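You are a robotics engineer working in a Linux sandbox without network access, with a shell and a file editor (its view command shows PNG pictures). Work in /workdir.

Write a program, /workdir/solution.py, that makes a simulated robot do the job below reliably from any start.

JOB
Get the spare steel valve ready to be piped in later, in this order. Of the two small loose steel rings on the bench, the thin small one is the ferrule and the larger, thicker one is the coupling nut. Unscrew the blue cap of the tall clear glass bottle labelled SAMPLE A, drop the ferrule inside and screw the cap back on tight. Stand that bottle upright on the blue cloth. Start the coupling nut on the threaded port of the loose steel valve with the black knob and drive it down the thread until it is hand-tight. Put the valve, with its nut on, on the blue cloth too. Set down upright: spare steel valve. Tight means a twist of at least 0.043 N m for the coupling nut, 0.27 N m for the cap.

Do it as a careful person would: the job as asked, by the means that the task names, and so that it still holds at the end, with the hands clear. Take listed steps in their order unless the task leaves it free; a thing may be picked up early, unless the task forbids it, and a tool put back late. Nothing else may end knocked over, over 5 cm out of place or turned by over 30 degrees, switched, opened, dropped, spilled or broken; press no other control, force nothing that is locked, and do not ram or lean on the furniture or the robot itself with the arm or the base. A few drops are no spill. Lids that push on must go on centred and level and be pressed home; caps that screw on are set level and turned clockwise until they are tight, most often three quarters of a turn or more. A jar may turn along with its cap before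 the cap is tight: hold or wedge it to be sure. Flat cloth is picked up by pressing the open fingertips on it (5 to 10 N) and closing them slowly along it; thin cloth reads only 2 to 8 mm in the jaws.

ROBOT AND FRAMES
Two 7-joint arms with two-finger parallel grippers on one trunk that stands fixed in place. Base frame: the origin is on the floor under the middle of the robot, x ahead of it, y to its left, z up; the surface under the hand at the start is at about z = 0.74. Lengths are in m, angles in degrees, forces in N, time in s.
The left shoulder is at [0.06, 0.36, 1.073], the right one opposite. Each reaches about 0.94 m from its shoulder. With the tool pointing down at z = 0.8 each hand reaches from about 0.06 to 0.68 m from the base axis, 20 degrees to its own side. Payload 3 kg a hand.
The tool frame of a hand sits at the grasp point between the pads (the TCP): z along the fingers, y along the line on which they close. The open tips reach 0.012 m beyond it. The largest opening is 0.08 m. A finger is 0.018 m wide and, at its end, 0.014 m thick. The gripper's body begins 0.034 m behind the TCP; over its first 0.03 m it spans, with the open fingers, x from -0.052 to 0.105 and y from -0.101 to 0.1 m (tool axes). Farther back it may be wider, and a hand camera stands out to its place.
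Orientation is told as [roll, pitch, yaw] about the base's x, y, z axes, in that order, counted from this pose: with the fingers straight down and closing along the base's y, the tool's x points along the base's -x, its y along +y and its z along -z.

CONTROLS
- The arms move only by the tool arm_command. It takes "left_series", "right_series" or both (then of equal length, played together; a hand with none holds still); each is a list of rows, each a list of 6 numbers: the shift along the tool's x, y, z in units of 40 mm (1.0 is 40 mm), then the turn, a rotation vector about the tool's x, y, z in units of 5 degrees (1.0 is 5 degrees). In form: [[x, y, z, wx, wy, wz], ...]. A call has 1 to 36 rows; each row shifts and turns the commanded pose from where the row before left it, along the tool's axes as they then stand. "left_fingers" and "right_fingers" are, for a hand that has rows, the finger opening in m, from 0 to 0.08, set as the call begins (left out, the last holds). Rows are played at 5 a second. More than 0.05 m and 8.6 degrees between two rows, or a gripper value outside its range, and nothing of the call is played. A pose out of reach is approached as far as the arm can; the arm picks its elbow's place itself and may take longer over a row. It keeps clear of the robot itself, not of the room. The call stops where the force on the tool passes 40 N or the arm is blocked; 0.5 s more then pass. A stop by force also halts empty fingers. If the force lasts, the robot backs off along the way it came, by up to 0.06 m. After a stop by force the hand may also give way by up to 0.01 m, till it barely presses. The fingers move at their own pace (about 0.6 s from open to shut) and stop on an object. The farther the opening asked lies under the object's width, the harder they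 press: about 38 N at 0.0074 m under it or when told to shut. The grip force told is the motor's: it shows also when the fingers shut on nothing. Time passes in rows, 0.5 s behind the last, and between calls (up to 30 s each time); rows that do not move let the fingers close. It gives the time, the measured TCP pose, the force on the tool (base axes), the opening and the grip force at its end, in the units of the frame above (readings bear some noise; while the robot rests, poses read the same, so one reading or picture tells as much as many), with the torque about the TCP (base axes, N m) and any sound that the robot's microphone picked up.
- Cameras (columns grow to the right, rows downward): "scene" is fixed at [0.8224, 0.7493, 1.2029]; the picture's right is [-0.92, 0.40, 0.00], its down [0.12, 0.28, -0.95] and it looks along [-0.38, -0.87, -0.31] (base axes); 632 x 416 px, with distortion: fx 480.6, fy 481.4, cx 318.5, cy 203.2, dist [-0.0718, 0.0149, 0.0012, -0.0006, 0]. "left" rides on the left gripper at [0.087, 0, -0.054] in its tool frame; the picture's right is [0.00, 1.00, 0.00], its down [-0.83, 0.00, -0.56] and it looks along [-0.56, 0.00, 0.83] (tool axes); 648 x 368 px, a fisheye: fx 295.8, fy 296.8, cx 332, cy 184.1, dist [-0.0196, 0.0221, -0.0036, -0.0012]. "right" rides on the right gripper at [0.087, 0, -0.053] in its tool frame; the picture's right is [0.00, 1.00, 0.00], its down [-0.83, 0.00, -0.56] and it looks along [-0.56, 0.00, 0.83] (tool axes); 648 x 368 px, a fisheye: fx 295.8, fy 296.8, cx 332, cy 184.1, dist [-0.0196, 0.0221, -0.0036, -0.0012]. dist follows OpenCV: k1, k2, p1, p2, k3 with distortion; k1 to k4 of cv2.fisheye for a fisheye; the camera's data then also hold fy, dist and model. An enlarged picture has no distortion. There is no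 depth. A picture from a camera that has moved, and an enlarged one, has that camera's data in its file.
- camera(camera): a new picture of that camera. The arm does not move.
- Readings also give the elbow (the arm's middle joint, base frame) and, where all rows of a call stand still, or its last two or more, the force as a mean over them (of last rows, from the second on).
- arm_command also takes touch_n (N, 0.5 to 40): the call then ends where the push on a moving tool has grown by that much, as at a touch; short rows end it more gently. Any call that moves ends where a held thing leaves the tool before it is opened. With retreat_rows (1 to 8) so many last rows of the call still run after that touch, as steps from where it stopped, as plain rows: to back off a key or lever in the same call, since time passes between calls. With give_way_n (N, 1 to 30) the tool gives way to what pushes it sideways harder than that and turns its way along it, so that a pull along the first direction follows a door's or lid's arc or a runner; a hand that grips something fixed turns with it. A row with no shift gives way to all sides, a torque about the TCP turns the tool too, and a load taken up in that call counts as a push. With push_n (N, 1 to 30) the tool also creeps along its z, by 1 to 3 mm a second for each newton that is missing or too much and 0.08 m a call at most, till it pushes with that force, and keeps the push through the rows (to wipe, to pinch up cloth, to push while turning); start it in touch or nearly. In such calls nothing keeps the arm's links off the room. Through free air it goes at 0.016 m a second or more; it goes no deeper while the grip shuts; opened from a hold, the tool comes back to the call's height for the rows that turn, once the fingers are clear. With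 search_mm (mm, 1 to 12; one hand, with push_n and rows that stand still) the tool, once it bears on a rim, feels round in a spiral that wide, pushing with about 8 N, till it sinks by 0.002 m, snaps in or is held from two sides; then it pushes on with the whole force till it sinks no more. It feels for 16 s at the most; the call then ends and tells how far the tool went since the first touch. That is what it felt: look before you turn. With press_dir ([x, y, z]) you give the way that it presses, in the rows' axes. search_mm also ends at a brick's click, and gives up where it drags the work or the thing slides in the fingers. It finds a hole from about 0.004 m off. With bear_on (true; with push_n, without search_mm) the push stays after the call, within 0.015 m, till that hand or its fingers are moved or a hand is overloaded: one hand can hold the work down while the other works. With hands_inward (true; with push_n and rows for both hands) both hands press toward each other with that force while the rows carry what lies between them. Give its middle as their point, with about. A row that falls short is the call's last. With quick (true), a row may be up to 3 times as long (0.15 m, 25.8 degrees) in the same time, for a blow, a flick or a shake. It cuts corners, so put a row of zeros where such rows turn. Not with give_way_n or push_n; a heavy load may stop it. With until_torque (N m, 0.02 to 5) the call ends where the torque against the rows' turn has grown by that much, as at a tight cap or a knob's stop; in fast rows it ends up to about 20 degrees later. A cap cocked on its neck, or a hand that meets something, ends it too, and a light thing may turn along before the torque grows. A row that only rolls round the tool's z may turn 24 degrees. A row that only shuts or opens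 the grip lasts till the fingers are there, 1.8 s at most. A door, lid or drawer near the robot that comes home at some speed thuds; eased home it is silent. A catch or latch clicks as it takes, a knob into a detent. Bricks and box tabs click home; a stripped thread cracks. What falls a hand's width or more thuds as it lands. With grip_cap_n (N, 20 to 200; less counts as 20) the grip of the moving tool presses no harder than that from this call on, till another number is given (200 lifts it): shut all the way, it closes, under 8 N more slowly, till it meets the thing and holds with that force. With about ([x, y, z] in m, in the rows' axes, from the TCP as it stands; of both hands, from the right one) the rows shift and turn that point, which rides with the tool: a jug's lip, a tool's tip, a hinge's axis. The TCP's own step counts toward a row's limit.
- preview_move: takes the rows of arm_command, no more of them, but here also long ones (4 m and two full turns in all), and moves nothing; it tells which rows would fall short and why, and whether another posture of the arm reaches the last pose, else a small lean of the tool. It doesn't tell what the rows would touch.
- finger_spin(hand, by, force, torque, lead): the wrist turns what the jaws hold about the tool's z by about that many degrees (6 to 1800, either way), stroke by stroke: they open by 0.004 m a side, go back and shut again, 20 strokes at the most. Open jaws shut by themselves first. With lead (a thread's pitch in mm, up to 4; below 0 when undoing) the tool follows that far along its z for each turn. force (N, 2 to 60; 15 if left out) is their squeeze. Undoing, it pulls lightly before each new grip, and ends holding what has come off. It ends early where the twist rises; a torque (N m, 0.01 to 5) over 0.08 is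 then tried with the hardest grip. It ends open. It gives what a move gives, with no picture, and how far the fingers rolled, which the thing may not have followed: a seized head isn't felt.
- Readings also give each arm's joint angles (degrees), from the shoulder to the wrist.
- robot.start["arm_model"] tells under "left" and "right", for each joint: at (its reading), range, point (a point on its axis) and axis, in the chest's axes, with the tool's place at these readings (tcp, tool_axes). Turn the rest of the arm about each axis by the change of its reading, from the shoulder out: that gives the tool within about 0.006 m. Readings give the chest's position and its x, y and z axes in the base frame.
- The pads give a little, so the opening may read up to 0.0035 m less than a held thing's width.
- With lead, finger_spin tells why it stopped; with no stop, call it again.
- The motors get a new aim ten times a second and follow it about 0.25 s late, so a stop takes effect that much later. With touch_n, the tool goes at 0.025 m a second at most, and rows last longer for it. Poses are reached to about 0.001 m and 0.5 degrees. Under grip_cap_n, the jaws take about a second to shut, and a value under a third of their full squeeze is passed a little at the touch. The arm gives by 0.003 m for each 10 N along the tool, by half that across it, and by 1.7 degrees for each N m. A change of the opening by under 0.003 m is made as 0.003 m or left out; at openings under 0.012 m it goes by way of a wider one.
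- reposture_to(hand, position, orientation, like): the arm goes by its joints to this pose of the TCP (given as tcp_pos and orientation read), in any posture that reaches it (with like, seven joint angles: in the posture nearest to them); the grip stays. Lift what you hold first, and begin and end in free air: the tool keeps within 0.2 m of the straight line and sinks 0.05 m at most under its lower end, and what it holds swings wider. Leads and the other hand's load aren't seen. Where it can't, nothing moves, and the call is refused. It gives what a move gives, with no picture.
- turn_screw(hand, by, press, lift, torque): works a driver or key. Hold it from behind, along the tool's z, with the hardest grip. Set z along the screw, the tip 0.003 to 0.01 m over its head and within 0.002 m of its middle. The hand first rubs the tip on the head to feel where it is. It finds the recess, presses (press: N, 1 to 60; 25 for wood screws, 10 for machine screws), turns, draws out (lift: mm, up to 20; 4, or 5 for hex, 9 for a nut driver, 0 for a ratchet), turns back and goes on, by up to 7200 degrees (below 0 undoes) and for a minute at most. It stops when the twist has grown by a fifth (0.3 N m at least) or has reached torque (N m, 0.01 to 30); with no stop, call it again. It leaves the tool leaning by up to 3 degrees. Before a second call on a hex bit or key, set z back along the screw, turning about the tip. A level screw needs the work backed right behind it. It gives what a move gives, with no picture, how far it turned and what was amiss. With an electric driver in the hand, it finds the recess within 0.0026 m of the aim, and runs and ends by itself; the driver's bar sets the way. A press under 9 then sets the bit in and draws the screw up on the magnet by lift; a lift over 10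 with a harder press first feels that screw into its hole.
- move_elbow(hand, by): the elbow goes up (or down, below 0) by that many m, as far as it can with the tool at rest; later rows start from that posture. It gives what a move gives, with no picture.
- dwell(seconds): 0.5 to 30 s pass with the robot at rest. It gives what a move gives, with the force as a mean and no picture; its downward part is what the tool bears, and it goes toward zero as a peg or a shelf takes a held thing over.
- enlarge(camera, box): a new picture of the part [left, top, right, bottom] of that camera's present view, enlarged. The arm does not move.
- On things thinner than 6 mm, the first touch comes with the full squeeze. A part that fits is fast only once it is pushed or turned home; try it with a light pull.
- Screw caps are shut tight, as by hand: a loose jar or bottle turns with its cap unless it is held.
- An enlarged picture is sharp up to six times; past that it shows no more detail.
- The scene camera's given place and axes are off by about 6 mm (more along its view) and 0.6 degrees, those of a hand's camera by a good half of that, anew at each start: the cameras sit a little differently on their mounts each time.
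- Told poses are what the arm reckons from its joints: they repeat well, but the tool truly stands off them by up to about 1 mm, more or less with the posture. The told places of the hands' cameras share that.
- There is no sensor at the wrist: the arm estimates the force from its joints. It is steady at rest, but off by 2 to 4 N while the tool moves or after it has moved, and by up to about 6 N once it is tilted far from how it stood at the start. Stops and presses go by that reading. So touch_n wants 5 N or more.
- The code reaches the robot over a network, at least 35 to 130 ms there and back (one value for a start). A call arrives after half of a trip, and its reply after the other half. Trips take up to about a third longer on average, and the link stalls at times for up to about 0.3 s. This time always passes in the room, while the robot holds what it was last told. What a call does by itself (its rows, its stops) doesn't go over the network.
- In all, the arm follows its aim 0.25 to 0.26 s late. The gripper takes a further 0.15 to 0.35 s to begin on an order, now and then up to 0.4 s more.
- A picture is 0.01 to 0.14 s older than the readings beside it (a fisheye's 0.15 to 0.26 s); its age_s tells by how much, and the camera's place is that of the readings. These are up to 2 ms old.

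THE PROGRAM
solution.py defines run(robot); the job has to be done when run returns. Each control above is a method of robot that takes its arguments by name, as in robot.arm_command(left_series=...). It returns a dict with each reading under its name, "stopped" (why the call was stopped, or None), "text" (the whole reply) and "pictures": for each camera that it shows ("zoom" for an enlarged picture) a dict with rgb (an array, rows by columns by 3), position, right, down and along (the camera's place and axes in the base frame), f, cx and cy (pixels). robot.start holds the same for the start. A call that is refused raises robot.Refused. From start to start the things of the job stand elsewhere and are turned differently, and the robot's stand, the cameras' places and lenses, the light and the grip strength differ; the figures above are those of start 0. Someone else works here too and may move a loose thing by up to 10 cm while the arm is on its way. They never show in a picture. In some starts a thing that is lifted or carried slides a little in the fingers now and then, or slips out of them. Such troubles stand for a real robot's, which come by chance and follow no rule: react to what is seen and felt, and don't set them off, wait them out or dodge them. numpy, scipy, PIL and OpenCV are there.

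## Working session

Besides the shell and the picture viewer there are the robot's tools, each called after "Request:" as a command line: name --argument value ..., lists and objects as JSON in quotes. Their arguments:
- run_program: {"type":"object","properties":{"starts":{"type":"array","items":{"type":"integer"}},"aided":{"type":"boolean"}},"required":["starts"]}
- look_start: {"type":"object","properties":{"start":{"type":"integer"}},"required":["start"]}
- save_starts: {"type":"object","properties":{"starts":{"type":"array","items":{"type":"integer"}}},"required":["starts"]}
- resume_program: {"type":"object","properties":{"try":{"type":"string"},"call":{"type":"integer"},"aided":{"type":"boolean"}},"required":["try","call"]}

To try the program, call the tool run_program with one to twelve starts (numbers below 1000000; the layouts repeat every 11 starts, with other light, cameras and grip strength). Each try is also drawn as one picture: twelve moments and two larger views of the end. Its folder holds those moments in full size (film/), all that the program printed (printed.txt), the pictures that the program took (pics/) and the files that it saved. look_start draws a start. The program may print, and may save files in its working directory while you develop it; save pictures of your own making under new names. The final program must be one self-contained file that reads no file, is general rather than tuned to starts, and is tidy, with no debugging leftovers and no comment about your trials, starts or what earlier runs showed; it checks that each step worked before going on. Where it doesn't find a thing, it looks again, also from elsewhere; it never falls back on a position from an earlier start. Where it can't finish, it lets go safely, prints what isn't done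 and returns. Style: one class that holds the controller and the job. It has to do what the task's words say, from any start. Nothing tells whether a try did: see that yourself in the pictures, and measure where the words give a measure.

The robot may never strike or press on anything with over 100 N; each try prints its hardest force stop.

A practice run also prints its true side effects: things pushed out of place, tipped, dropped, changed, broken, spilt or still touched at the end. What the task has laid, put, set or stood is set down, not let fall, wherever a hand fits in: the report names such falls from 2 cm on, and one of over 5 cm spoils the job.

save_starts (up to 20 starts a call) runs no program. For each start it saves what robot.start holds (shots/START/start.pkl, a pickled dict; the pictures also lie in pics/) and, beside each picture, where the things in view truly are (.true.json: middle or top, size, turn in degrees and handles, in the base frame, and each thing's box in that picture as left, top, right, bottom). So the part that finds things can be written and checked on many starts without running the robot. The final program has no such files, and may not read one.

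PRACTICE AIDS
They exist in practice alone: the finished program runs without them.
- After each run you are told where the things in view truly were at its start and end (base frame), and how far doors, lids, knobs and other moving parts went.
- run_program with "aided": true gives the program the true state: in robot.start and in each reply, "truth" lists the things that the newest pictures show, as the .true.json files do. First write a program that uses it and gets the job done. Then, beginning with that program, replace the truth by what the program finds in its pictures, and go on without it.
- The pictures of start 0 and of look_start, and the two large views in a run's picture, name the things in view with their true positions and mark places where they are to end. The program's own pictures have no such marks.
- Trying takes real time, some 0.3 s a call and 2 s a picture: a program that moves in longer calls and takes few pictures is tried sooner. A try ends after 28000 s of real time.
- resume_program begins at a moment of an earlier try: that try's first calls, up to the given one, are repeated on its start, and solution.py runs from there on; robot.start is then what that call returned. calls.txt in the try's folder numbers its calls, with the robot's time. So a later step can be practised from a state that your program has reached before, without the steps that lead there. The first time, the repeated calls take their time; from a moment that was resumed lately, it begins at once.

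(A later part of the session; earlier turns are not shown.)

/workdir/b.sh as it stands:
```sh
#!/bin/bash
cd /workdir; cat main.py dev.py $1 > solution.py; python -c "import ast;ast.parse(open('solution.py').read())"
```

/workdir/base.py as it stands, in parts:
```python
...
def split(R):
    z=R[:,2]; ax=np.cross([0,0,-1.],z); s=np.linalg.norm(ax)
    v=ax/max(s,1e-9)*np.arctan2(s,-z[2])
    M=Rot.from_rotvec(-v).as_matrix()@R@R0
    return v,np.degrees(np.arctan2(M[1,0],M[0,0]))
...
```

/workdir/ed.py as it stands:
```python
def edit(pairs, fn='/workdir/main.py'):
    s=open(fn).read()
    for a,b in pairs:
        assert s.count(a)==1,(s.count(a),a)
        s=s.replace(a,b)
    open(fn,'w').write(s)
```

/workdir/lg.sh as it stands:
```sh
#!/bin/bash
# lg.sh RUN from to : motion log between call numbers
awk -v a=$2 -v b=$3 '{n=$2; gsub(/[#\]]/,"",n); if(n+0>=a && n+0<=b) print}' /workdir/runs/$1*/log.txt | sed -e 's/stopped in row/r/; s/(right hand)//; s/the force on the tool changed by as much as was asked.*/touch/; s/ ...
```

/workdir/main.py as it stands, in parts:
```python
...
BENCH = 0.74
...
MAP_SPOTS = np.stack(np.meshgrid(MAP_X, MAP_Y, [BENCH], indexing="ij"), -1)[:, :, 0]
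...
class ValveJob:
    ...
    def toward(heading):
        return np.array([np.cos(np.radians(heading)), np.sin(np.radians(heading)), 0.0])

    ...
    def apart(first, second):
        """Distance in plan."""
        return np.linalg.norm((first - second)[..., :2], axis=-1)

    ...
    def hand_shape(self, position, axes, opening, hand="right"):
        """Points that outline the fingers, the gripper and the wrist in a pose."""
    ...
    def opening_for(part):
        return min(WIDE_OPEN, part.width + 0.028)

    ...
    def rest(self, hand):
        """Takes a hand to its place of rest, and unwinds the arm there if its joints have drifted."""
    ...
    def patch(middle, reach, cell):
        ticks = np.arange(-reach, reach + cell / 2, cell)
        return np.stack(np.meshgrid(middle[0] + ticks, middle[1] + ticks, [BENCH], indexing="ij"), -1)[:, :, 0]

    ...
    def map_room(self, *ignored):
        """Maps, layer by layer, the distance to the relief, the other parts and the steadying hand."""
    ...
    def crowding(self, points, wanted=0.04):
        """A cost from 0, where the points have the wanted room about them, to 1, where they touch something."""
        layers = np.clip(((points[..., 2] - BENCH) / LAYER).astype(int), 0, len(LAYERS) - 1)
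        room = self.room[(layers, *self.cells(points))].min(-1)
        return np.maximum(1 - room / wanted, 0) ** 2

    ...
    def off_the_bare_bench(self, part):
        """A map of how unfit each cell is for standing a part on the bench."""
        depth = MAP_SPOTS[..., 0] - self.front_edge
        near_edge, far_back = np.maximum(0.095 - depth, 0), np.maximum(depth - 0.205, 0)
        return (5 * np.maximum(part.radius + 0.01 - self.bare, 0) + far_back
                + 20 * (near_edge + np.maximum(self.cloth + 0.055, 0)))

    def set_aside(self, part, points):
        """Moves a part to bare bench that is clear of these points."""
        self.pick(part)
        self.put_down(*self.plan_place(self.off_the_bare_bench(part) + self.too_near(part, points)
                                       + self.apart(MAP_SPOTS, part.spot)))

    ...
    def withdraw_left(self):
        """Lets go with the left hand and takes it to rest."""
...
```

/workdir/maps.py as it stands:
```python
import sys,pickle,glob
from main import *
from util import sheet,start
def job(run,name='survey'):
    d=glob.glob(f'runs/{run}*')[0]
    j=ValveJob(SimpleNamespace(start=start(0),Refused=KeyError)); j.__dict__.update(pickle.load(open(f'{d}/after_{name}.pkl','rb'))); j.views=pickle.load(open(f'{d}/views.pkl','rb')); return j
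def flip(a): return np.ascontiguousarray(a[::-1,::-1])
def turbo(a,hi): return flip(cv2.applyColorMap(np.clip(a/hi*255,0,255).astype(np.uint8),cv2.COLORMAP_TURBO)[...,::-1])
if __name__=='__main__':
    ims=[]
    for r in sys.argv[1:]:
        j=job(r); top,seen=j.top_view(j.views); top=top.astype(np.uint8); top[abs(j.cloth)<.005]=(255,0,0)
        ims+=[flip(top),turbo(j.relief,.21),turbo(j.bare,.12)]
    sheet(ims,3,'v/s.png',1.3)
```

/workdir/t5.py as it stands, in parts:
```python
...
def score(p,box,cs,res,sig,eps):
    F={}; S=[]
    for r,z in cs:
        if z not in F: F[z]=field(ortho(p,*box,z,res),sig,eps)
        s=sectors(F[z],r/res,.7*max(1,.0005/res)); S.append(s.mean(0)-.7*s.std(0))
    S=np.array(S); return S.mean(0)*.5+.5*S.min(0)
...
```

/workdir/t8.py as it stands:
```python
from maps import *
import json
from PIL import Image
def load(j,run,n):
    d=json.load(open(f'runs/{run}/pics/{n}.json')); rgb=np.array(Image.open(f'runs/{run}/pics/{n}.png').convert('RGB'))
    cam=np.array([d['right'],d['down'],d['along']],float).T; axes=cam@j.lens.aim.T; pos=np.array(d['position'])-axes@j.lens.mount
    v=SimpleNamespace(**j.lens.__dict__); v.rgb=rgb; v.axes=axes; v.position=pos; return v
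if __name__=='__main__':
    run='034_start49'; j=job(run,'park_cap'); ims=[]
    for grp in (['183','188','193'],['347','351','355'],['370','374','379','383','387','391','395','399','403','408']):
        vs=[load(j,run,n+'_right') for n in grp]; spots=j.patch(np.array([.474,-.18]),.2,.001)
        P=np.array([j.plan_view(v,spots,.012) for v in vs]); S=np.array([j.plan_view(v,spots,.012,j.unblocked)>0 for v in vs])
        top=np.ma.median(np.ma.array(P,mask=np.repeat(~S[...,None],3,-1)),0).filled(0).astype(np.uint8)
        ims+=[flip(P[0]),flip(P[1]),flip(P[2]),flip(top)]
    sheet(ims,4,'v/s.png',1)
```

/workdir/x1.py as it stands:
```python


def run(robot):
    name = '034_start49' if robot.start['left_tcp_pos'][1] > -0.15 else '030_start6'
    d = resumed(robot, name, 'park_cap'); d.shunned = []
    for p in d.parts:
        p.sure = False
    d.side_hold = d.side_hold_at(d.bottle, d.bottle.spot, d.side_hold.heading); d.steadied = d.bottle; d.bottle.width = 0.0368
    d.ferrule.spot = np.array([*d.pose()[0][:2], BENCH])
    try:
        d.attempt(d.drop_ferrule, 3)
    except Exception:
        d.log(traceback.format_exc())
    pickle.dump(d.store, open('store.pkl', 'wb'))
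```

Request:
resume_program --try "034_start49" --call 183 --aided true

```text
start 49: the program ran to its end; ended at 840 s after 338 calls; force stops 0; side effects: none; picture: runs/035_start49/film.png
truly, at the start (base frame, m): lab bottle middle [0.481, -0.086, 0.808], turned 137.0 degrees; steel ferrule middle [0.68, -0.129, 0.744], turned -20.0 degrees; wiping cloth middle [0.367, 0.098, 0.741], its own corners [[0.244, 0.224, 0.741], [0.24, -0.015, 0.741], [0.481, -0.022, 0.741], [0.486, 0.217, 0.741]], 100% lying open; spare angle valve middle [0.384, -0.412, 0.79], turned -170.0 degrees; front organiser lid middle [0.647, 0.227, 0.896], turned to -0.0 degrees (shut 0.0, open 100.0); second organiser lid middle [0.704, 0.227, 0.896], turned to -0.0 degrees (shut 0.0, open 100.0); third organiser lid middle [0.761, 0.227, 0.896], turned to -0.0 degrees (shut 0.0, open 100.0); centring ring middle [0.646, 0.227, 0.832], turned -10.0 degrees; blank flange middle [0.703, 0.201, 0.834], turned -10.0 degrees; rear organiser lid middle [0.818, 0.227, 0.896], turned to -0.0 degrees (shut 0.0, open 100.0); blank flange middle [0.701, 0.253, 0.834], turned -50.0 degrees; centring ring middle [0.644, 0.279, 0.832], turned -50.0 degrees; cap middle [0.481, -0.086, 0.869], turned 137.0 degrees; lid middle [0.54, 0.31, 0.829], turned -90.0 degrees; blank flange middle [0.703, 0.305, 0.834], turned -90.0 degrees; centring ring middle [0.646, 0.331, 0.832], turned -90.0 degrees
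truly, at the end (base frame, m): lab bottle middle [0.439, -0.101, 0.808], turned 137.0 degrees; steel ferrule middle [0.494, -0.257, 0.752], turned 108.0 degrees; wiping cloth middle [0.367, 0.098, 0.741], its own corners [[0.244, 0.224, 0.741], [0.24, -0.015, 0.741], [0.481, -0.022, 0.741], [0.486, 0.217, 0.741]], 100% lying open; spare angle valve middle [0.384, -0.412, 0.79], turned -170.0 degrees; cap middle [0.458, -0.233, 0.753], turned 163.0 degrees; spare valve knob middle [0.438, -0.399, 0.764], turned to -0.0 degrees (shut 0.0, open 180.0); ultrasonic cleaner start key middle [0.704, -0.343, 0.815], slid to -0.0 (shut 0.0, open 0.002); slit foam collar middle [0.715, -0.436, 0.907]; foam pad middle [0.712, -0.434, 0.882]; soapy water tray middle [0.528, -0.45, 0.761], turned -90.0 degrees; ultrasonic cleaner lid middle [0.712, -0.446, 0.867], turned to -0.0 degrees (shut 0.0, open 100.0); spare lead plug middle [0.734, -0.308, 0.748], turned -90.0 degrees; marker pen middle [0.605, -0.025, 0.749], turned -82.0 degrees; method sheet middle [0.735, -0.196, 0.74], its own corners [[0.607, -0.103, 0.74], [0.605, -0.285, 0.74], [0.862, -0.289, 0.74], [0.864, -0.107, 0.74]], 100% lying open; ultrasonic cleaner middle [0.721, -0.444, 0.802], turned -91.0 degrees; lid middle [0.54, 0.39, 0.829], turned -90.0 degrees
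truly, parts that move: front organiser lid turns from 0 (shut) to 100 (open) degrees: -0 at the start, -0 to -0 on the way, -0 at the end; second organiser lid turns from 0 (shut) to 100 (open) degrees: -0 at the start, -0 to -0 on the way, -0 at the end; third organiser lid turns from 0 (shut) to 100 (open) degrees: -0 at the start, -0 to -0 on the way, -0 at the end; rear organiser lid turns from 0 (shut) to 100 (open) degrees: -0 at the start, -0 to -0 on the way, -0 at the end; ultrasonic cleaner lid turns from 0 (shut) to 100 (open) degrees: -0 at the start, -0 to -0 on the way, -0 at the end; spare valve knob turns from 0 (shut) to 180 (open) degrees: -0 at the start, -0 to -0 on the way, -0 at the end; ultrasonic cleaner start key slides from 0 (shut) to 2 (open) mm: -0 at the start, -0 to -0 on the way, -0 at the end; lower rod holder bolt turns from 0 (shut) to 360 (open) degrees: 0 at the start, 0 to 0 on the way, 0 at the end
trouble 192 drop_ferrule there is no room to take the ferrule
trouble 323 drop_ferrule there is no room to take the ferrule
trouble 450 drop_ferrule there is no room to take the ferrule
```

```bash
cd /workdir && cat > e1.py <<'EOF'
from ed import edit
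edit([
("""        self.map_room(ring)
        if self.crowding(self.hand_shape(position, axes, self.opening_for(ring))) > 0.9:
""","""        self.clear_about(ring, 0.05)
        self.map_room(ring)
        if self.crowding(self.hand_shape(position, axes, self.opening_for(ring))) > 0.9:
"""),
("""    def lay_flat(self, ring, guess):
""",'''    def clear_about(self, ring, distance):
        """Moves aside the loose parts that stand within that distance of a ring."""
        circle = ring.spot + 0.05 * np.array([self.toward(angle) for angle in range(0, 360, 30)])
        for part in self.others(ring):
            if part is not self.steadied and self.apart(ring.spot, part.spot) < part.radius + distance:
                self.set_aside(part, circle)

    def lay_flat(self, ring, guess):
'''),
('''        part, area = self.steadied, self.side_hold.area
        self.rest("right")
        self.withdraw_left()
        if self.apart(ring.spot, part.spot) < part.radius + 0.08:
            self.set_aside(part, ring.spot + 0.05 * np.array([self.toward(angle) for angle in range(0, 360, 30)]))
''','''        area = self.side_hold.area
        self.rest("right")
        self.withdraw_left()
        self.clear_about(ring, 0.08)
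'''),
('''        others = [part for part in self.parts if part is not ring and part.spot is not None]
''',''),
("for part in others)):","for part in self.others(ring))):"),
('''        for other in self.parts:
            if other is not part and other.spot is not None:
                score[self.apart(spots, other.spot) < min(other.radius, 0.03)] = 0
''','''        for other in self.others(part):
            score[self.apart(spots, other.spot) < min(other.radius, 0.03)] = 0
'''),
('''    def edge_score(self, view, edges, spots, blur):
''','''    def others(self, *ignored):
        """The parts that stand on the bench at known spots, but for these."""
        return [part for part in self.parts if part.spot is not None and not any(part is one for one in ignored)]

    def edge_score(self, view, edges, spots, blur):
'''),
('''        for part in self.parts:
            if part.spot is not None and not any(part is other for other in ignored):
                covered = self.apart(MAP_SPOTS, part.spot) < part.radius
                tops[covered] = np.maximum(tops[covered], part.height)
''','''        for part in self.others(*ignored):
            covered = self.apart(MAP_SPOTS, part.spot) < part.radius
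            tops[covered] = np.maximum(tops[covered], part.height)
'''),
])
EOF
python e1.py; awk 'length>120' main.py; ./b.sh x1.py
```

```text
(no output)
```

Request:
resume_program --try "034_start49" --call 183 --aided true

```text
start 49: the program ran to its end; ended at 708 s after 234 calls; force stops 0; side effects: reagent bottle is still touched; picture: runs/036_start49/film.png
truly, at the start (base frame, m): lab bottle middle [0.481, -0.086, 0.808], turned 137.0 degrees; steel ferrule middle [0.68, -0.129, 0.744], turned -20.0 degrees; wiping cloth middle [0.367, 0.098, 0.741], its own corners [[0.244, 0.224, 0.741], [0.24, -0.015, 0.741], [0.481, -0.022, 0.741], [0.486, 0.217, 0.741]], 100% lying open; spare angle valve middle [0.384, -0.412, 0.79], turned -170.0 degrees; front organiser lid middle [0.647, 0.227, 0.896], turned to -0.0 degrees (shut 0.0, open 100.0); second organiser lid middle [0.704, 0.227, 0.896], turned to -0.0 degrees (shut 0.0, open 100.0); third organiser lid middle [0.761, 0.227, 0.896], turned to -0.0 degrees (shut 0.0, open 100.0); centring ring middle [0.646, 0.227, 0.832], turned -10.0 degrees; blank flange middle [0.703, 0.201, 0.834], turned -10.0 degrees; rear organiser lid middle [0.818, 0.227, 0.896], turned to -0.0 degrees (shut 0.0, open 100.0); blank flange middle [0.701, 0.253, 0.834], turned -50.0 degrees; centring ring middle [0.644, 0.279, 0.832], turned -50.0 degrees; cap middle [0.481, -0.086, 0.869], turned 137.0 degrees; lid middle [0.54, 0.31, 0.829], turned -90.0 degrees; blank flange middle [0.703, 0.305, 0.834], turned -90.0 degrees; centring ring middle [0.646, 0.331, 0.832], turned -90.0 degrees
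truly, at the end (base frame, m): lab bottle middle [0.381, -0.101, 0.808], turned 146.0 degrees; steel ferrule middle [0.38, -0.102, 0.749], turned 61.0 degrees; wiping cloth middle [0.367, 0.098, 0.741], its own corners [[0.244, 0.224, 0.741], [0.24, -0.015, 0.741], [0.481, -0.022, 0.741], [0.486, 0.217, 0.741]], 100% lying open; spare angle valve middle [0.384, -0.412, 0.79], turned -170.0 degrees; cap middle [0.348, -0.221, 0.753], turned 111.0 degrees; marker pen middle [0.605, -0.025, 0.749], turned -82.0 degrees; spare valve knob middle [0.438, -0.399, 0.764], turned to -0.0 degrees (shut 0.0, open 180.0); method sheet middle [0.735, -0.196, 0.74], its own corners [[0.607, -0.103, 0.74], [0.605, -0.285, 0.74], [0.862, -0.289, 0.74], [0.864, -0.107, 0.74]], 100% lying open; front organiser lid middle [0.647, 0.227, 0.896], turned to -0.0 degrees (shut 0.0, open 100.0); soapy water tray middle [0.528, -0.45, 0.761], turned -90.0 degrees; ultrasonic cleaner start key middle [0.704, -0.343, 0.815], slid to -0.0 (shut 0.0, open 0.002); second organiser lid middle [0.704, 0.227, 0.896], turned to -0.0 degrees (shut 0.0, open 100.0); spare lead plug middle [0.734, -0.308, 0.748], turned -90.0 degrees; lid middle [0.54, 0.31, 0.829], turned -90.0 degrees; silica sand jar middle [0.54, 0.31, 0.786], turned -90.0 degrees; label sheet middle [0.81, 0.013, 0.741], its own corners [[0.741, 0.059, 0.74], [0.73, -0.01, 0.74], [0.878, -0.033, 0.74], [0.889, 0.036, 0.74]], 100% lying open
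truly, parts that move: front organiser lid turns from 0 (shut) to 100 (open) degrees: -0 at the start, -0 to -0 on the way, -0 at the end; second organiser lid turns from 0 (shut) to 100 (open) degrees: -0 at the start, -0 to -0 on the way, -0 at the end; third organiser lid turns from 0 (shut) to 100 (open) degrees: -0 at the start, -0 to -0 on the way, -0 at the end; rear organiser lid turns from 0 (shut) to 100 (open) degrees: -0 at the start, -0 to -0 on the way, -0 at the end; spare valve knob turns from 0 (shut) to 180 (open) degrees: -0 at the start, -0 to -0 on the way, -0 at the end; ultrasonic cleaner start key slides from 0 (shut) to 2 (open) mm: -0 at the start, -0 to -0 on the way, -0 at the end; ultrasonic cleaner lid turns from 0 (shut) to 100 (open) degrees: -0 at the start, -0 to -0 on the way, -0 at the end
trouble 274 drop_ferrule the right hand was held up (stopped in row 17 (right hand): the force on the tool changed by as much as was as
```

Request:
resume_program --try "030_start6" --call 157 --aided true

```text
start 6: the program ran to its end; ended at 1140 s after 486 calls; force stops 0; side effects: none; picture: runs/037_start6/film.png
truly, at the start (base frame, m): lab bottle middle [0.587, -0.384, 0.808], turned 0.0 degrees; steel ferrule middle [0.731, -0.294, 0.744], turned 78.0 degrees; wiping cloth middle [0.417, -0.052, 0.741], its own corners [[0.294, 0.074, 0.741], [0.29, -0.165, 0.741], [0.531, -0.172, 0.741], [0.536, 0.067, 0.741]], 100% lying open; spare angle valve middle [0.439, -0.269, 0.79], turned 6.0 degrees; front organiser lid middle [0.697, 0.077, 0.896], turned to -0.0 degrees (shut 0.0, open 100.0); second organiser lid middle [0.754, 0.077, 0.896], turned to -0.0 degrees (shut 0.0, open 100.0); lid middle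 [0.59, 0.16, 0.829], turned -90.0 degrees; third organiser lid middle [0.811, 0.077, 0.896], turned to -0.0 degrees (shut 0.0, open 100.0); cap middle [0.587, -0.384, 0.869], turned 0.0 degrees; lid middle [0.59, 0.24, 0.829], turned -90.0 degrees; silica sand jar middle [0.59, 0.16, 0.786], turned -90.0 degrees; rear organiser lid middle [0.868, 0.077, 0.896], turned to -0.0 degrees (shut 0.0, open 100.0); spare valve knob middle [0.385, -0.278, 0.764], turned to -0.0 degrees (shut 0.0, open 180.0); marker pen middle [0.655, -0.175, 0.749], turned -82.0 degrees; black parts organiser middle [0.823, 0.077, 0.82], turned -90.0 degrees
truly, at the end (base frame, m): lab bottle middle [0.468, -0.521, 0.808], turned -16.0 degrees; steel ferrule middle [0.503, -0.273, 0.752], turned 31.0 degrees; wiping cloth middle [0.417, -0.052, 0.741], its own corners [[0.294, 0.074, 0.741], [0.29, -0.165, 0.741], [0.531, -0.172, 0.741], [0.536, 0.067, 0.741]], 100% lying open; spare angle valve middle [0.405, -0.397, 0.79], turned 46.0 degrees; cap middle [0.565, -0.4, 0.753], turned 98.0 degrees; marker pen middle [0.655, -0.175, 0.749], turned -82.0 degrees; spare valve knob middle [0.369, -0.439, 0.764], turned to 0.0 degrees (shut 0.0, open 180.0); ultrasonic cleaner start key middle [0.754, -0.493, 0.815], slid to -0.0 (shut 0.0, open 0.002); method sheet middle [0.784, -0.346, 0.74], its own corners [[0.657, -0.254, 0.74], [0.655, -0.436, 0.74], [0.912, -0.439, 0.74], [0.914, -0.257, 0.74]], 100% lying open; front organiser lid middle [0.697, 0.077, 0.896], turned to -0.0 degrees (shut 0.0, open 100.0); soapy water tray middle [0.578, -0.6, 0.761], turned -90.0 degrees; slit foam collar middle [0.765, -0.586, 0.907]; spare lead plug middle [0.784, -0.458, 0.748], turned -90.0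 degrees; foam pad middle [0.762, -0.584, 0.882]; centring ring middle [0.697, 0.077, 0.832], turned -10.0 degrees; ultrasonic cleaner lid middle [0.762, -0.596, 0.867], turned to -0.0 degrees (shut 0.0, open 100.0)
truly, parts that move: front organiser lid turns from 0 (shut) to 100 (open) degrees: -0 at the start, -0 to -0 on the way, -0 at the end; second organiser lid turns from 0 (shut) to 100 (open) degrees: -0 at the start, -0 to -0 on the way, -0 at the end; third organiser lid turns from 0 (shut) to 100 (open) degrees: -0 at the start, -0 to -0 on the way, -0 at the end; rear organiser lid turns from 0 (shut) to 100 (open) degrees: -0 at the start, -0 to -0 on the way, -0 at the end; spare valve knob turns from 0 (shut) to 180 (open) degrees: -0 at the start, -0 to -0 on the way, 0 at the end; ultrasonic cleaner start key slides from 0 (shut) to 2 (open) mm: -0 at the start, -0 to -0 on the way, -0 at the end; ultrasonic cleaner lid turns from 0 (shut) to 100 (open) degrees: -0 at the start, -0 to -0 on the way, -0 at the end; lower rod holder bolt turns from 0 (shut) to 360 (open) degrees: 0 at the start, 0 to 0 on the way, 0 at the end
trouble 290 drop_ferrule there is no room to take the ferrule
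trouble 459 drop_ferrule there is no room to take the ferrule
trouble 616 drop_ferrule there is no room to take the ferrule
```

```bash
cd /workdir && ./lg.sh 036_start49 0 400 200 | grep -v "   [RL] [0-9]* *[\[{]" | grep -v "NOT REA" | cut -c1-170 | head -60; ./lg.sh 036_start49 268 276 220; echo;  ./lg.sh 037_start6 0 460 200 | grep -v "   [RL] [0-9]* *[\[{]" | grep -v "NOT REA" | cut -c1-150 | head -50
```

```text
[322 #112] STEP drop_ferrule 0
[325 #116] SIGHT bottle pic 1 [0.78] [ 0.4385 -0.1002] moved [-0.2  0.1] true ([0.439,-0.101,0.808],0)
[331 #121] GRASP ferrule None
[345 #136] CAND ferrule [[0.386,-0.063,0.74],[0.61,-0.027,0.74],[0.448,-0.044,0.74]] 0.7
[345 #141] GRASP ferrule None
[345 #143] GRASP ferrule (array([ 0.61 ,-0.027, 0.754]),'turn',0,'lean',20,'short',0.0,'crowd',0.23)
[376 #151] GRASP bottle (array([ 0.438,-0.1  , 0.874]),'turn',90,'lean',0,'short',0.0,'crowd',0.0)
[383 #155] SIGHT bottle pic 6 [0.7] [ 0.4385 -0.1007] moved [ 0.  -0.6] true ([0.439,-0.101,0.808],0)
[392 #162] INHAND pick bottle pic 7 (array([ 0.6, 0.3,65.6]),'tilt',0) 0.0361
[392 #162] PLACE bottle [ 0.348 -0.088] 133 1.2
[400 #166] INHAND carry bottle pic 8 (array([ 0.2, 0.1,66.3]),'tilt',1) 0.0361
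[407 #170] GRASP cap (array([ 0.457,-0.232, 0.758]),'turn',90,'lean',0,'short',0.0,'crowd',0.05)
[417 #174] SIGHT cap pic 9 [0.81] [ 0.4561 -0.2321] moved [-0.7  0.4] true ([0.458,-0.233,0.753],0)
[425 #179] INHAND pick cap pic 10 (array([ 1.1,-0.9, 5.4]),'tilt',0) 0.0465
[425 #179] PLACE cap [ 0.348 -0.22 ] 56 1.1
[432 #183] INHAND carry cap pic 11 (array([ 0.5,-1.1, 5.5]),'tilt',1) 0.0465
[439 #187] GRASP ferrule (array([ 0.474,-0.18 , 0.754]),'turn',90,'lean',0,'short',0.0,'crowd',0.0)
[451 #191] SIGHT ferrule pic 12 [0.04] None moved None true ([0.494,-0.257,0.752],90)
[467 #203] CAND ferrule [[0.61,-0.028,0.74],[0.304,-0.011,0.74]] 0.7
[467 #204] GRASP ferrule (array([ 0.61 ,-0.028, 0.754]),'turn',15,'lean',0,'short',0.0,'crowd',0.0)
[482 #208] SIGHT ferrule pic 16 [0.19] None moved None true ([0.494,-0.257,0.752],90)
[482 #208] STRAIGHT 0.117 [67.6,45.1,-39.9,104.0,39.3,45.6,-39.0]
[489 #210] REPOSTURE right [0.9,-29.2,-0.7,143.5,-0.6,65.7,-89.4]
[489 #211] GRASP ferrule (array([ 0.304,-0.011, 0.754]),'turn',15,'lean',33,'short',0.0,'crowd',0.36)
[501 #215] SIGHT ferrule pic 17 [0.05] None moved None true ([0.494,-0.257,0.752],90)
[538 #235] INHAND pick ferrule pic 21 (array([ 0.3,-0.5, 0.9]),'tilt',90) 0.0239
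[538 #235] PLACE ferrule [ 0.444 -0.232] 18 1.1
[545 #239] INHAND carry ferrule pic 22 (array([ 0.8,-0.1, 0.5]),'tilt',45) 0.0239
[566 #255] CAND ferrule [[0.451,-0.231,0.74]] 0.3
[566 #256] GRASP ferrule (array([ 0.451,-0.231, 0.754]),'turn',90,'lean',0,'short',0.0,'crowd',0.01)
[579 #260] SIGHT ferrule pic 26 [0.72,0.12] [ 0.4497 -0.2304] moved [-0.8  0.5] true ([0.451,-0.231,0.744],0)
[587 #266] INHAND pick ferrule pic 27 (array([ 1. ,-1.3, 9.7]),'tilt',0) 0.0232
[587 #266] PLACE ferrule [ 0.456 -0.232] 108 1.0
[592 #270] INHAND carry ferrule pic 28 (array([ 0.7,-0.8, 9.6]),'tilt',0) 0.0232
[598 #274] TROUBLE drop_ferrule RuntimeError("the right hand was held up (r 17 : touch
[603 #277] STEP drop_ferrule 362
[603 #278] GRASP bottle (array([ 0.348,-0.087, 0.874]),'turn',90,'lean',0,'short',0.0,'crowd',0.0)
[609 #282] SIGHT bottle pic 29 [0.74] [ 0.3474 -0.0866] moved [-0.9  0.1] true ([0.348,-0.086,0.808],0)
[612 #284] WORK bottle [ 0.38 -0.1 ] L0 [ 0.427 -0.05 ] heading -79 crowd 0.0
[612 #285] GRASP bottle (array([ 0.347,-0.087, 0.874]),'turn',45,'lean',0,'short',0.0,'crowd',0.0)
[618 #289] SIGHT bottle pic 30 [0.82] [ 0.347  -0.0859] moved [-0.3  0.7] true ([0.348,-0.086,0.808],0)
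[625 #294] INHAND pick bottle pic 31 (array([-0.6,-1. ,66.2]),'tilt',0) 0.037
[630 #298] INHAND carry bottle pic 32 (array([ 0.1, 0.1,66.5]),'tilt',0) 0.037
[640 #304] SIGHT bottle pic 33 [0.71] [ 0.3806 -0.0998] moved [-0.1  0.3] true ([0.381,-0.1,0.808],0)
[656 #309] SIGHT bottle pic 34 [0.49] [ 0.3807 -0.1   ] moved [ 0.1 -0.2] true ([0.381,-0.1,0.808],0)
[663 #314] SIGHT bottle pic 35 [0.78] [ 0.3795 -0.0998] moved [-1.3  0.3] true ([0.38,-0.1,0.808],0)
[665 #318] SIGHT bottle pic 36 [0.8] [ 0.3796 -0.0999] moved [ 0.1 -0.1] true ([0.38,-0.1,0.808],0)
[670 #322] FLOOR 8
[670 #324] GRASP ferrule (array([ 0.456,-0.231, 0.754]),'turn',90,'lean',0,'short',0.0,'crowd',0.0)
[683 #328] SIGHT ferrule pic 38 [0.72,0.12] [ 0.4558 -0.2312] moved [-0.5  0.1] true ([0.457,-0.232,0.744],0)
[691 #334] INHAND pick ferrule pic 39 (array([ 1.2,-0.4, 9.3]),'tilt',0) 0.023
[698 #338] INHAND carry ferrule pic 40 (array([ 1.4,-0.3, 9.1]),'tilt',0) 0.023
[708 #346] FLOOR 1378
[708 #346] DUMP drop_ferrule
[591 #268]    R 3  [0.456,-0.2315,0.7666] [-0.2,0.2,107.9] F [0.1,-0.4,0.5] Tz -0.13 w 0.0232 e0.01  
[592 #270] INHAND carry ferrule pic 28 (array([ 0.7,-0.8, 9.6]),'tilt',0) 0.0232
[594 #271]    R 12 {'touch_n': 5} [0.4563,-0.2313,0.7535] [0.3,-0.4,107.9] F [0.3,-0.9,0.7] Tz -0.09 w 0.023 e0.01 STOP r 9 : touch
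[595 #272]    R 1  [0.4564,-0.2313,0.7545] [0.3,-0.3,107.9] F [-0.6,-0.9,0.3] Tz -0.19 w 0.023 e0.01  
[597 #273]    R 3 {'fingers': 0.052} [0.4564,-0.2313,0.7545] [0.3,-0.3,107.9] F [-0.5,-1.3,0.3] Tz -0.2 w 0.0522 e0.01  
[598 #274]    R 6  [0.456,-0.2316,0.8235] [0.3,-0.3,107.9] F [0.2,-1.4,0.4] Tz -0.2 w 0.0522 e0.01  
[598 #274] TROUBLE drop_ferrule RuntimeError("the right hand was held up (r 17 : touch
[602 #276]    R 3 {'fingers': 0.067} [0.4561,-0.2316,0.8234] [0.3,-0.3,107.9] F [0.3,-1.2,0.4] Tz -0.21 w 0.0672 e0.01  

[283 #130] STEP drop_ferrule 0
[286 #134] SIGHT bottle pic 1 [0.83] [ 0.4805 -0.2385] moved [0.1 1. ] true ([0.48,-0.239,0.808],0)
[292 #139] GRASP ferrule None
[307 #154] CAND ferrule [[0.651,-0.121,0.74],[0.368,-0.438,0.74],[0.667,-0.232,0.74]] 0.6
[307 #155] GRASP ferrule None
[307 #156] GRASP ferrule None
[307 #158] GRASP ferrule (array([ 0.667,-0.232, 0.754]),'turn',120,'lean',0,'short',0.0,'crowd',0.01)
[320 #162] SIGHT ferrule pic 6 [0.08] None moved None true ([0.503,-0.273,0.752],90)
[382 #225] CAND ferrule [[0.769,-0.461,0.74],[0.413,-0.455,0.74],[0.651,-0.119,0.74]] 6.6
[382 #226] GRASP ferrule None
[382 #227] GRASP ferrule None
[382 #229] GRASP ferrule (array([ 0.651,-0.119, 0.754]),'turn',75,'lean',0,'short',0.0,'crowd',0.81)
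[402 #233] SIGHT ferrule pic 19 [0.07] None moved None true ([0.503,-0.273,0.752],90)
[409 #235] REPOSTURE right [1.0,-29.3,-0.9,143.6,-0.5,65.6,-89.6]
[421 #240] GRASP bottle (array([ 0.48 ,-0.239, 0.874]),'turn',90,'lean',0,'short',0.0,'crowd',0.0)
[427 #244] SIGHT bottle pic 20 [0.84] [ 0.4807 -0.239 ] moved [ 0.2 -0.5] true ([0.48,-0.24,0.808],0)
[434 #249] INHAND pick bottle pic 21 (array([ 0.4, 0.9,66.2]),'tilt',0) 0.0359
[434 #249] PLACE bottle [ 0.6   -0.136] 113 0.9
[444 #253] INHAND carry bottle pic 22 (array([-0.2, 0.1,66.1]),'tilt',0) 0.0359
[451 #257] GRASP ferrule (array([ 0.498,-0.258, 0.754]),'turn',-105,'lean',0,'short',0.0,'crowd',0.0)
[466 #261] SIGHT ferrule pic 23 [0.11] None moved None true ([0.503,-0.273,0.752],90)
[485 #273] CAND ferrule [[0.367,-0.435,0.74],[0.505,-0.271,0.74],[0.659,-0.182,0.74]] 0.5
[485 #273] GRASP ferrule None
[485 #274] GRASP ferrule (array([ 0.505,-0.271, 0.754]),'turn',195,'lean',0,'short',0.0,'crowd',0.0)
[496 #278] SIGHT ferrule pic 27 [0.04] None moved None true ([0.503,-0.273,0.752],90)
[496 #278] GRASP ferrule None
[516 #290] TROUBLE drop_ferrule RuntimeError('there is no room to take the ferrule')
[519 #292] STEP drop_ferrule 436
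[519 #293] GRASP bottle (array([ 0.6  ,-0.136, 0.874]),'turn',90,'lean',0,'short',0.0,'crowd',0.0)
[527 #297] SIGHT bottle pic 31 [0.88] [ 0.5999 -0.1357] moved [-0.1  0.1] true ([0.599,-0.136,0.808],0)
[533 #299] REPOSTURE right [0.9,-29.3,-0.8,143.5,-0.4,65.5,-89.7]
[533 #300] WORK bottle [ 0.4  -0.24] L0 [ 0.397 -0.04 ] heading -74 crowd 0.0
[533 #301] GRASP bottle (array([ 0.6  ,-0.136, 0.874]),'turn',45,'lean',0,'short',0.0,'crowd',0.0)
[539 #305] SIGHT bottle pic 32 [0.51] [ 0.6002 -0.1357] moved [ 0.3 -0. ] true ([0.599,-0.136,0.808],0)
[546 #310] INHAND pick bottle pic 33 (array([ 1.2, 1. ,66.6]),'tilt',0) 0.0369
[557 #314] INHAND carry bottle pic 34 (array([ 1.5, 0.8,66.3]),'tilt',0) 0.0369
[567 #320] SIGHT bottle pic 35 [0.81] [ 0.3991 -0.2402] moved [-0.5 -0.5] true ([0.398,-0.241,0.808],0)
[584 #325] SIGHT bottle pic 36 [0.49] [ 0.3991 -0.2404] moved [ 0.  -0.2] true ([0.398,-0.241,0.808],0)
[592 #330] SIGHT bottle pic 37 [0.81] [ 0.4    -0.2399] moved [0.9 0.4] true ([0.4,-0.241,0.808],0)
[594 #334] SIGHT bottle pic 38 [0.82] [ 0.4    -0.2399] moved [-0.  0.] true ([0.4,-0.241,0.808],0)
[600 #338] FLOOR 0
[600 #340] GRASP ferrule (array([ 0.504,-0.272, 0.753]),'turn',180,'lean',0,'short',0.0,'crowd',0.74)
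[615 #344] SIGHT ferrule pic 40 [0.08] None moved None true ([0.503,-0.273,0.752],90)
[635 #359] CAND ferrule [[0.384,-0.437,0.74],[0.504,-0.271,0.74],[0.651,-0.121,0.74]] 0.5
[635 #360] GRASP ferrule None
[635 #362] GRASP ferrule (array([ 0.504,-0.271, 0.754]),'turn',195,'lean',0,'short',0.0,'crowd',0.64)
[646 #366] SIGHT ferrule pic 44 [0.05] None moved None true ([0.503,-0.273,0.752],90)
[646 #368] GRASP ferrule (array([ 0.651,-0.121, 0.754]),'turn',60,'lean',0,'short',0.0,'crowd',0.49)
[660 #372] SIGHT ferrule pic 45 [0.13] None moved None true ([0.503,-0.273,0.752],90)
[684 #389] REPOSTURE right [1.1,-29.2,-0.9,143.4,-0.6,65.9,-89.4]
```

```bash
cd /workdir && python maps.py 030_start6 034_start50 034_start49; cat > t9.py <<'EOF'
from t8 import *
import re
for run in ['034_start49','034_start45','034_start42','034_start46','034_start41','031_start1','031_start2','031_start4','031_start6','031_start8','030_start6','030_start1','030_start3']:
    j=job(run,'park_cap'); ns=sorted(int(f.split('/')[-1][:-10]) for f in glob.glob(f'runs/{run}/pics/*_right.png'))[11:]
    groups=[]
    for n in ns:
        if groups and n-groups[-1][-1]<(8 if len(groups[-1])==3 else 15): groups[-1].append(n)
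        else: groups.append([n])
    for g in [g for g in groups if len(g)==3][:3]:
        vs=[load(j,run,f'{n:03d}_right') for n in g]; out=[]
        for part in (j.ferrule,j.nut):
            spots=j.patch(vs[0].position,.2,.001); best=np.sort([j.edge_score(v,part.edges,spots,.7) for v in vs],0)[1:].mean(0); o=[]
            for _ in range(3):
                pk=np.unravel_index(best.argmax(),best.shape); o.append('%.2f@%.2f,%.2f'%(best[pk],*spots[pk][:2])); best[j.apart(spots,spots[pk])<.025]=0
            out.append(' '.join(o))
        print(run,g[0],' | '.join(out))
EOF
python t9.py; python - <<'EOF'
from maps import *
for run in sorted(glob.glob('runs/034*')):
    j=job(run[5:]); out=[]
    for part in (j.ferrule,j.nut,j.valve,j.bottle):
        spots=j.patch(part.spot,.1,.001 if part.height<.02 else .0015); best=np.sort([j.edge_score(v,part.edges,spots,.7) for v in j.views],0)[-3:].mean(0); out.append(round(float(best[j.apart(spots,part.spot)<.005].max()),2))
    print(run[5:],out,end='; ')
EOF
```

```text
034_start49 183 0.43@0.65,-0.16 0.16@0.62,0.00 0.15@0.48,-0.24 | 0.15@0.65,-0.16 0.08@0.52,-0.09 0.07@0.72,-0.33
034_start49 228 0.13@0.33,-0.17 0.12@0.42,-0.02 0.12@0.46,-0.11 | 0.10@0.44,-0.38 0.09@0.41,-0.07 0.08@0.45,-0.05
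034_start49 347 0.14@0.62,-0.08 0.09@0.61,-0.03 0.09@0.33,-0.17 | 0.07@0.35,-0.07 0.06@0.67,-0.14 0.06@0.30,0.00
034_start45 208 0.38@0.85,-0.22 0.37@0.71,-0.19 0.15@0.81,-0.31 | 0.65@0.85,-0.22 0.19@0.71,-0.20 0.09@0.56,-0.36
031_start1 203 0.90@0.46,-0.14 0.14@0.60,0.03 0.11@0.62,-0.08 | 0.35@0.46,-0.14 0.08@0.28,0.05 0.07@0.43,-0.09
031_start2 328 0.26@0.31,-0.19 0.24@0.28,-0.19 0.18@0.28,-0.24 | 0.25@0.28,-0.21 0.25@0.31,-0.20 0.11@0.28,-0.19
031_start2 454 0.50@0.50,-0.26 0.16@0.34,-0.29 0.16@0.36,-0.27 | 0.93@0.50,-0.26 0.18@0.38,-0.28 0.16@0.36,-0.27
031_start4 325 0.33@0.33,-0.34 0.21@0.30,-0.33 0.16@0.29,-0.36 | 0.26@0.33,-0.34 0.22@0.30,-0.34 0.14@0.29,-0.36
031_start6 209 0.85@0.53,-0.29 0.25@0.34,-0.45 0.18@0.38,-0.44 | 0.32@0.35,-0.44 0.28@0.53,-0.29 0.16@0.38,-0.43
031_start6 310 0.86@0.53,-0.29 0.24@0.65,-0.12 0.21@0.66,-0.18 | 0.26@0.53,-0.29 0.12@0.38,-0.44 0.12@0.68,-0.04
031_start8 92 0.14@0.35,-0.25 0.13@0.67,-0.03 0.13@0.66,0.02 | 0.08@0.52,-0.15 0.07@0.43,-0.30 0.07@0.45,-0.25
031_start8 483 0.63@0.47,0.20 0.22@0.41,0.01 0.12@0.29,0.22 | 0.28@0.47,0.19 0.17@0.41,0.01 0.10@0.40,0.03
030_start6 198 0.23@0.65,-0.12 0.19@0.67,-0.23 0.19@0.66,-0.18 | 0.25@0.37,-0.43 0.08@0.31,-0.16 0.07@0.68,-0.08
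030_start6 325 0.24@0.65,-0.12 0.21@0.36,-0.43 0.21@0.39,-0.44 | 0.22@0.37,-0.43 0.20@0.39,-0.44 0.11@0.42,-0.19
030_start6 419 0.23@0.65,-0.12 0.22@0.66,-0.18 0.19@0.50,-0.27 | 0.25@0.37,-0.43 0.21@0.39,-0.44 0.11@0.51,-0.27
030_start1 200 0.69@0.46,-0.11 0.09@0.43,-0.06 0.08@0.36,0.06 | 0.42@0.47,-0.12 0.08@0.43,-0.06 0.06@0.63,-0.29
030_start1 312 0.09@0.37,-0.50 0.09@0.42,-0.33 0.08@0.39,-0.35 | 0.12@0.42,-0.33 0.10@0.36,-0.32 0.09@0.37,-0.49
030_start1 370 0.69@0.45,-0.05 0.16@0.60,0.06 0.07@0.63,0.03 | 0.39@0.46,-0.06 0.10@0.53,-0.00 0.05@0.60,0.05
030_start3 216 0.47@0.46,-0.20 0.12@0.61,-0.13 0.12@0.62,-0.18 | 0.27@0.46,-0.20 0.07@0.46,-0.16 0.07@0.42,-0.20
034_start41 [0.3, 0.56, 0.35, 0.78]; 034_start42 [0.49, 0.59, 0.33, 0.86]; 034_start43 [0.32, 0.41, 0.35, 0.78]; 034_start44 [0.41, 0.55, 0.43, 0.81]; 034_start45 [0.32, 0.62, 0.35, 0.85]; 034_start46 [0.4, 0.61, 0.4, 0.78]; 034_start47 [0.3, 0.61, 0.43, 0.75]; 034_start48 [0.36, 0.63, 0.31, 0.85]; 034_start49 [0.36, 0.67, 0.5, 0.8]; 034_start50 [0.37, 0.5, 0.48, 0.76]; 034_start51 [0.39, 0.58, 0.42, 0.79]; 
```

View /workdir/v/s.png

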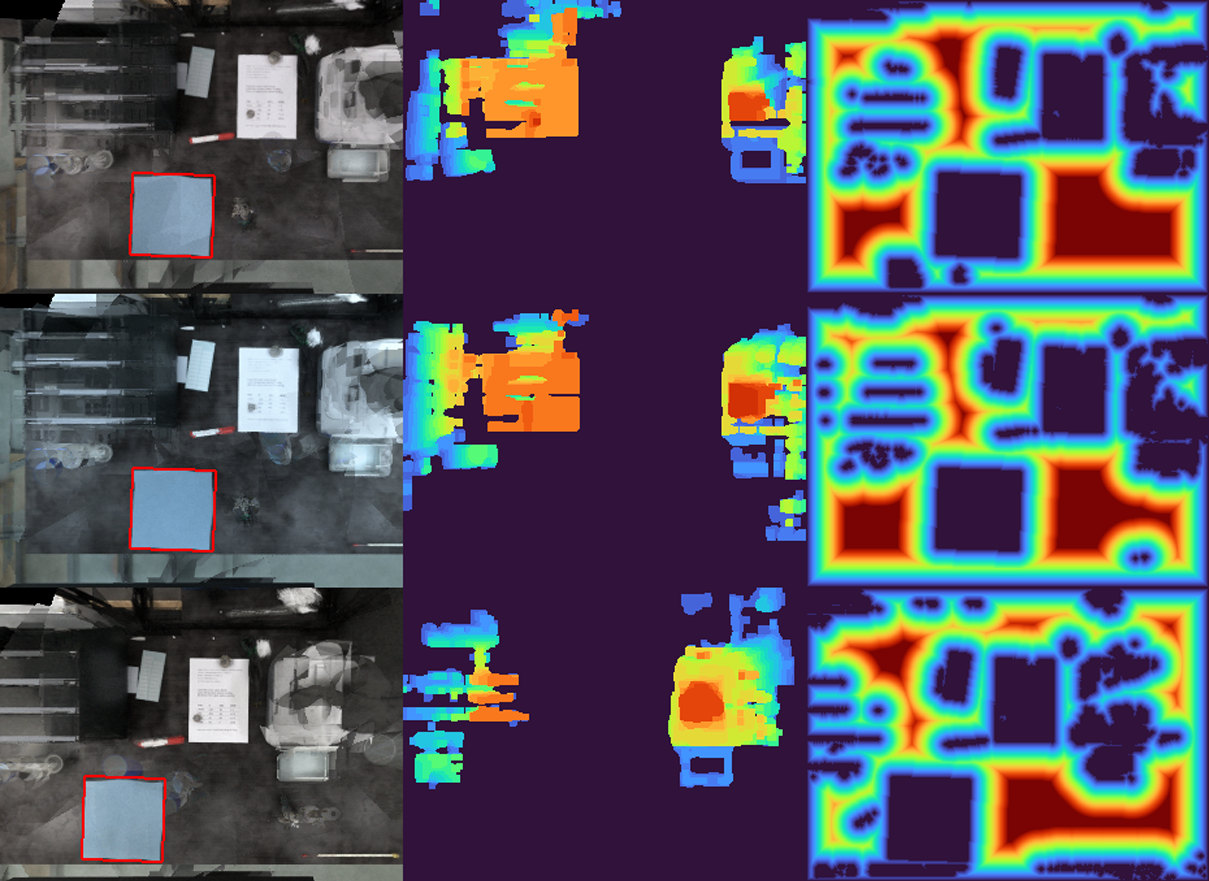

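```bash
cd /workdir && cat > e1.py <<'EOF'
from ed import edit
s=open('main.py').read()
a=s.index('    def clear_about('); b=s.index('    def lay_flat(')
s=s[:a]+'''    def clear_about(self, ring, points):
        """Moves aside the loose parts that crowd these points about a ring."""
        for part in self.others(ring, self.steadied):
            low = points[points[:, 2] < BENCH + part.height + 0.02]
            if self.apart(low, part.spot).min() < part.radius + 0.03:
                self.set_aside(part, low)

'''+s[b:]
open('main.py','w').write(s)
edit([
("""        self.clear_about(ring, 0.05)
        self.map_room(ring)
        if self.crowding(self.hand_shape(position, axes, self.opening_for(ring))) > 0.9:
""","""        hand = self.hand_shape(position, axes, self.opening_for(ring))
        self.clear_about(ring, hand)
        self.map_room(ring)
        if self.crowding(hand) > 0.9:
"""),
("        self.clear_about(ring, 0.08)\n","        self.clear_about(ring, ring.spot + 0.05 * np.array([self.toward(angle) for angle in range(0, 360, 30)]))\n"),
("""        near_edge, far_back = np.maximum(0.095 - depth, 0), np.maximum(depth - 0.205, 0)
        return (5 * np.maximum(part.radius + 0.01 - self.bare, 0) + far_back
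""","""        near_edge, far_back = np.maximum(0.095 - depth, 0), np.maximum(depth - 0.205, 0)
        return (5 * np.maximum(part.radius + 0.01 - self.bare, 0) + far_back + 3 * np.maximum(far_back - 0.04, 0)
"""),
])
EOF
python e1.py; awk 'length>120' main.py; python - <<'EOF'
from maps import *
R=[]
for run in sorted(glob.glob('runs/02[468]*')+glob.glob('runs/03[014]*')):
    try: j=job(run[5:])
    except Exception as e: continue
    out=[]
    for part in (j.ferrule,j.nut,j.valve,j.bottle):
        spots=j.patch(part.spot,.04,.001 if part.height<.02 else .0015); best=np.sort([j.edge_score(v,part.edges,spots,.7) for v in j.views],0)[-3:].mean(0); out.append(round(float(best[j.apart(spots,part.spot)<.005].max()),2))
    R.append(out)
print(len(R)); print(np.sort(R,0)[:6].T)
EOF
```

```text
54
[[0.24 0.26 0.28 0.3  0.3  0.3 ]
 [0.35 0.35 0.35 0.41 0.41 0.44]
 [0.22 0.26 0.27 0.28 0.31 0.31]
 [0.56 0.69 0.7  0.7  0.71 0.73]]
```

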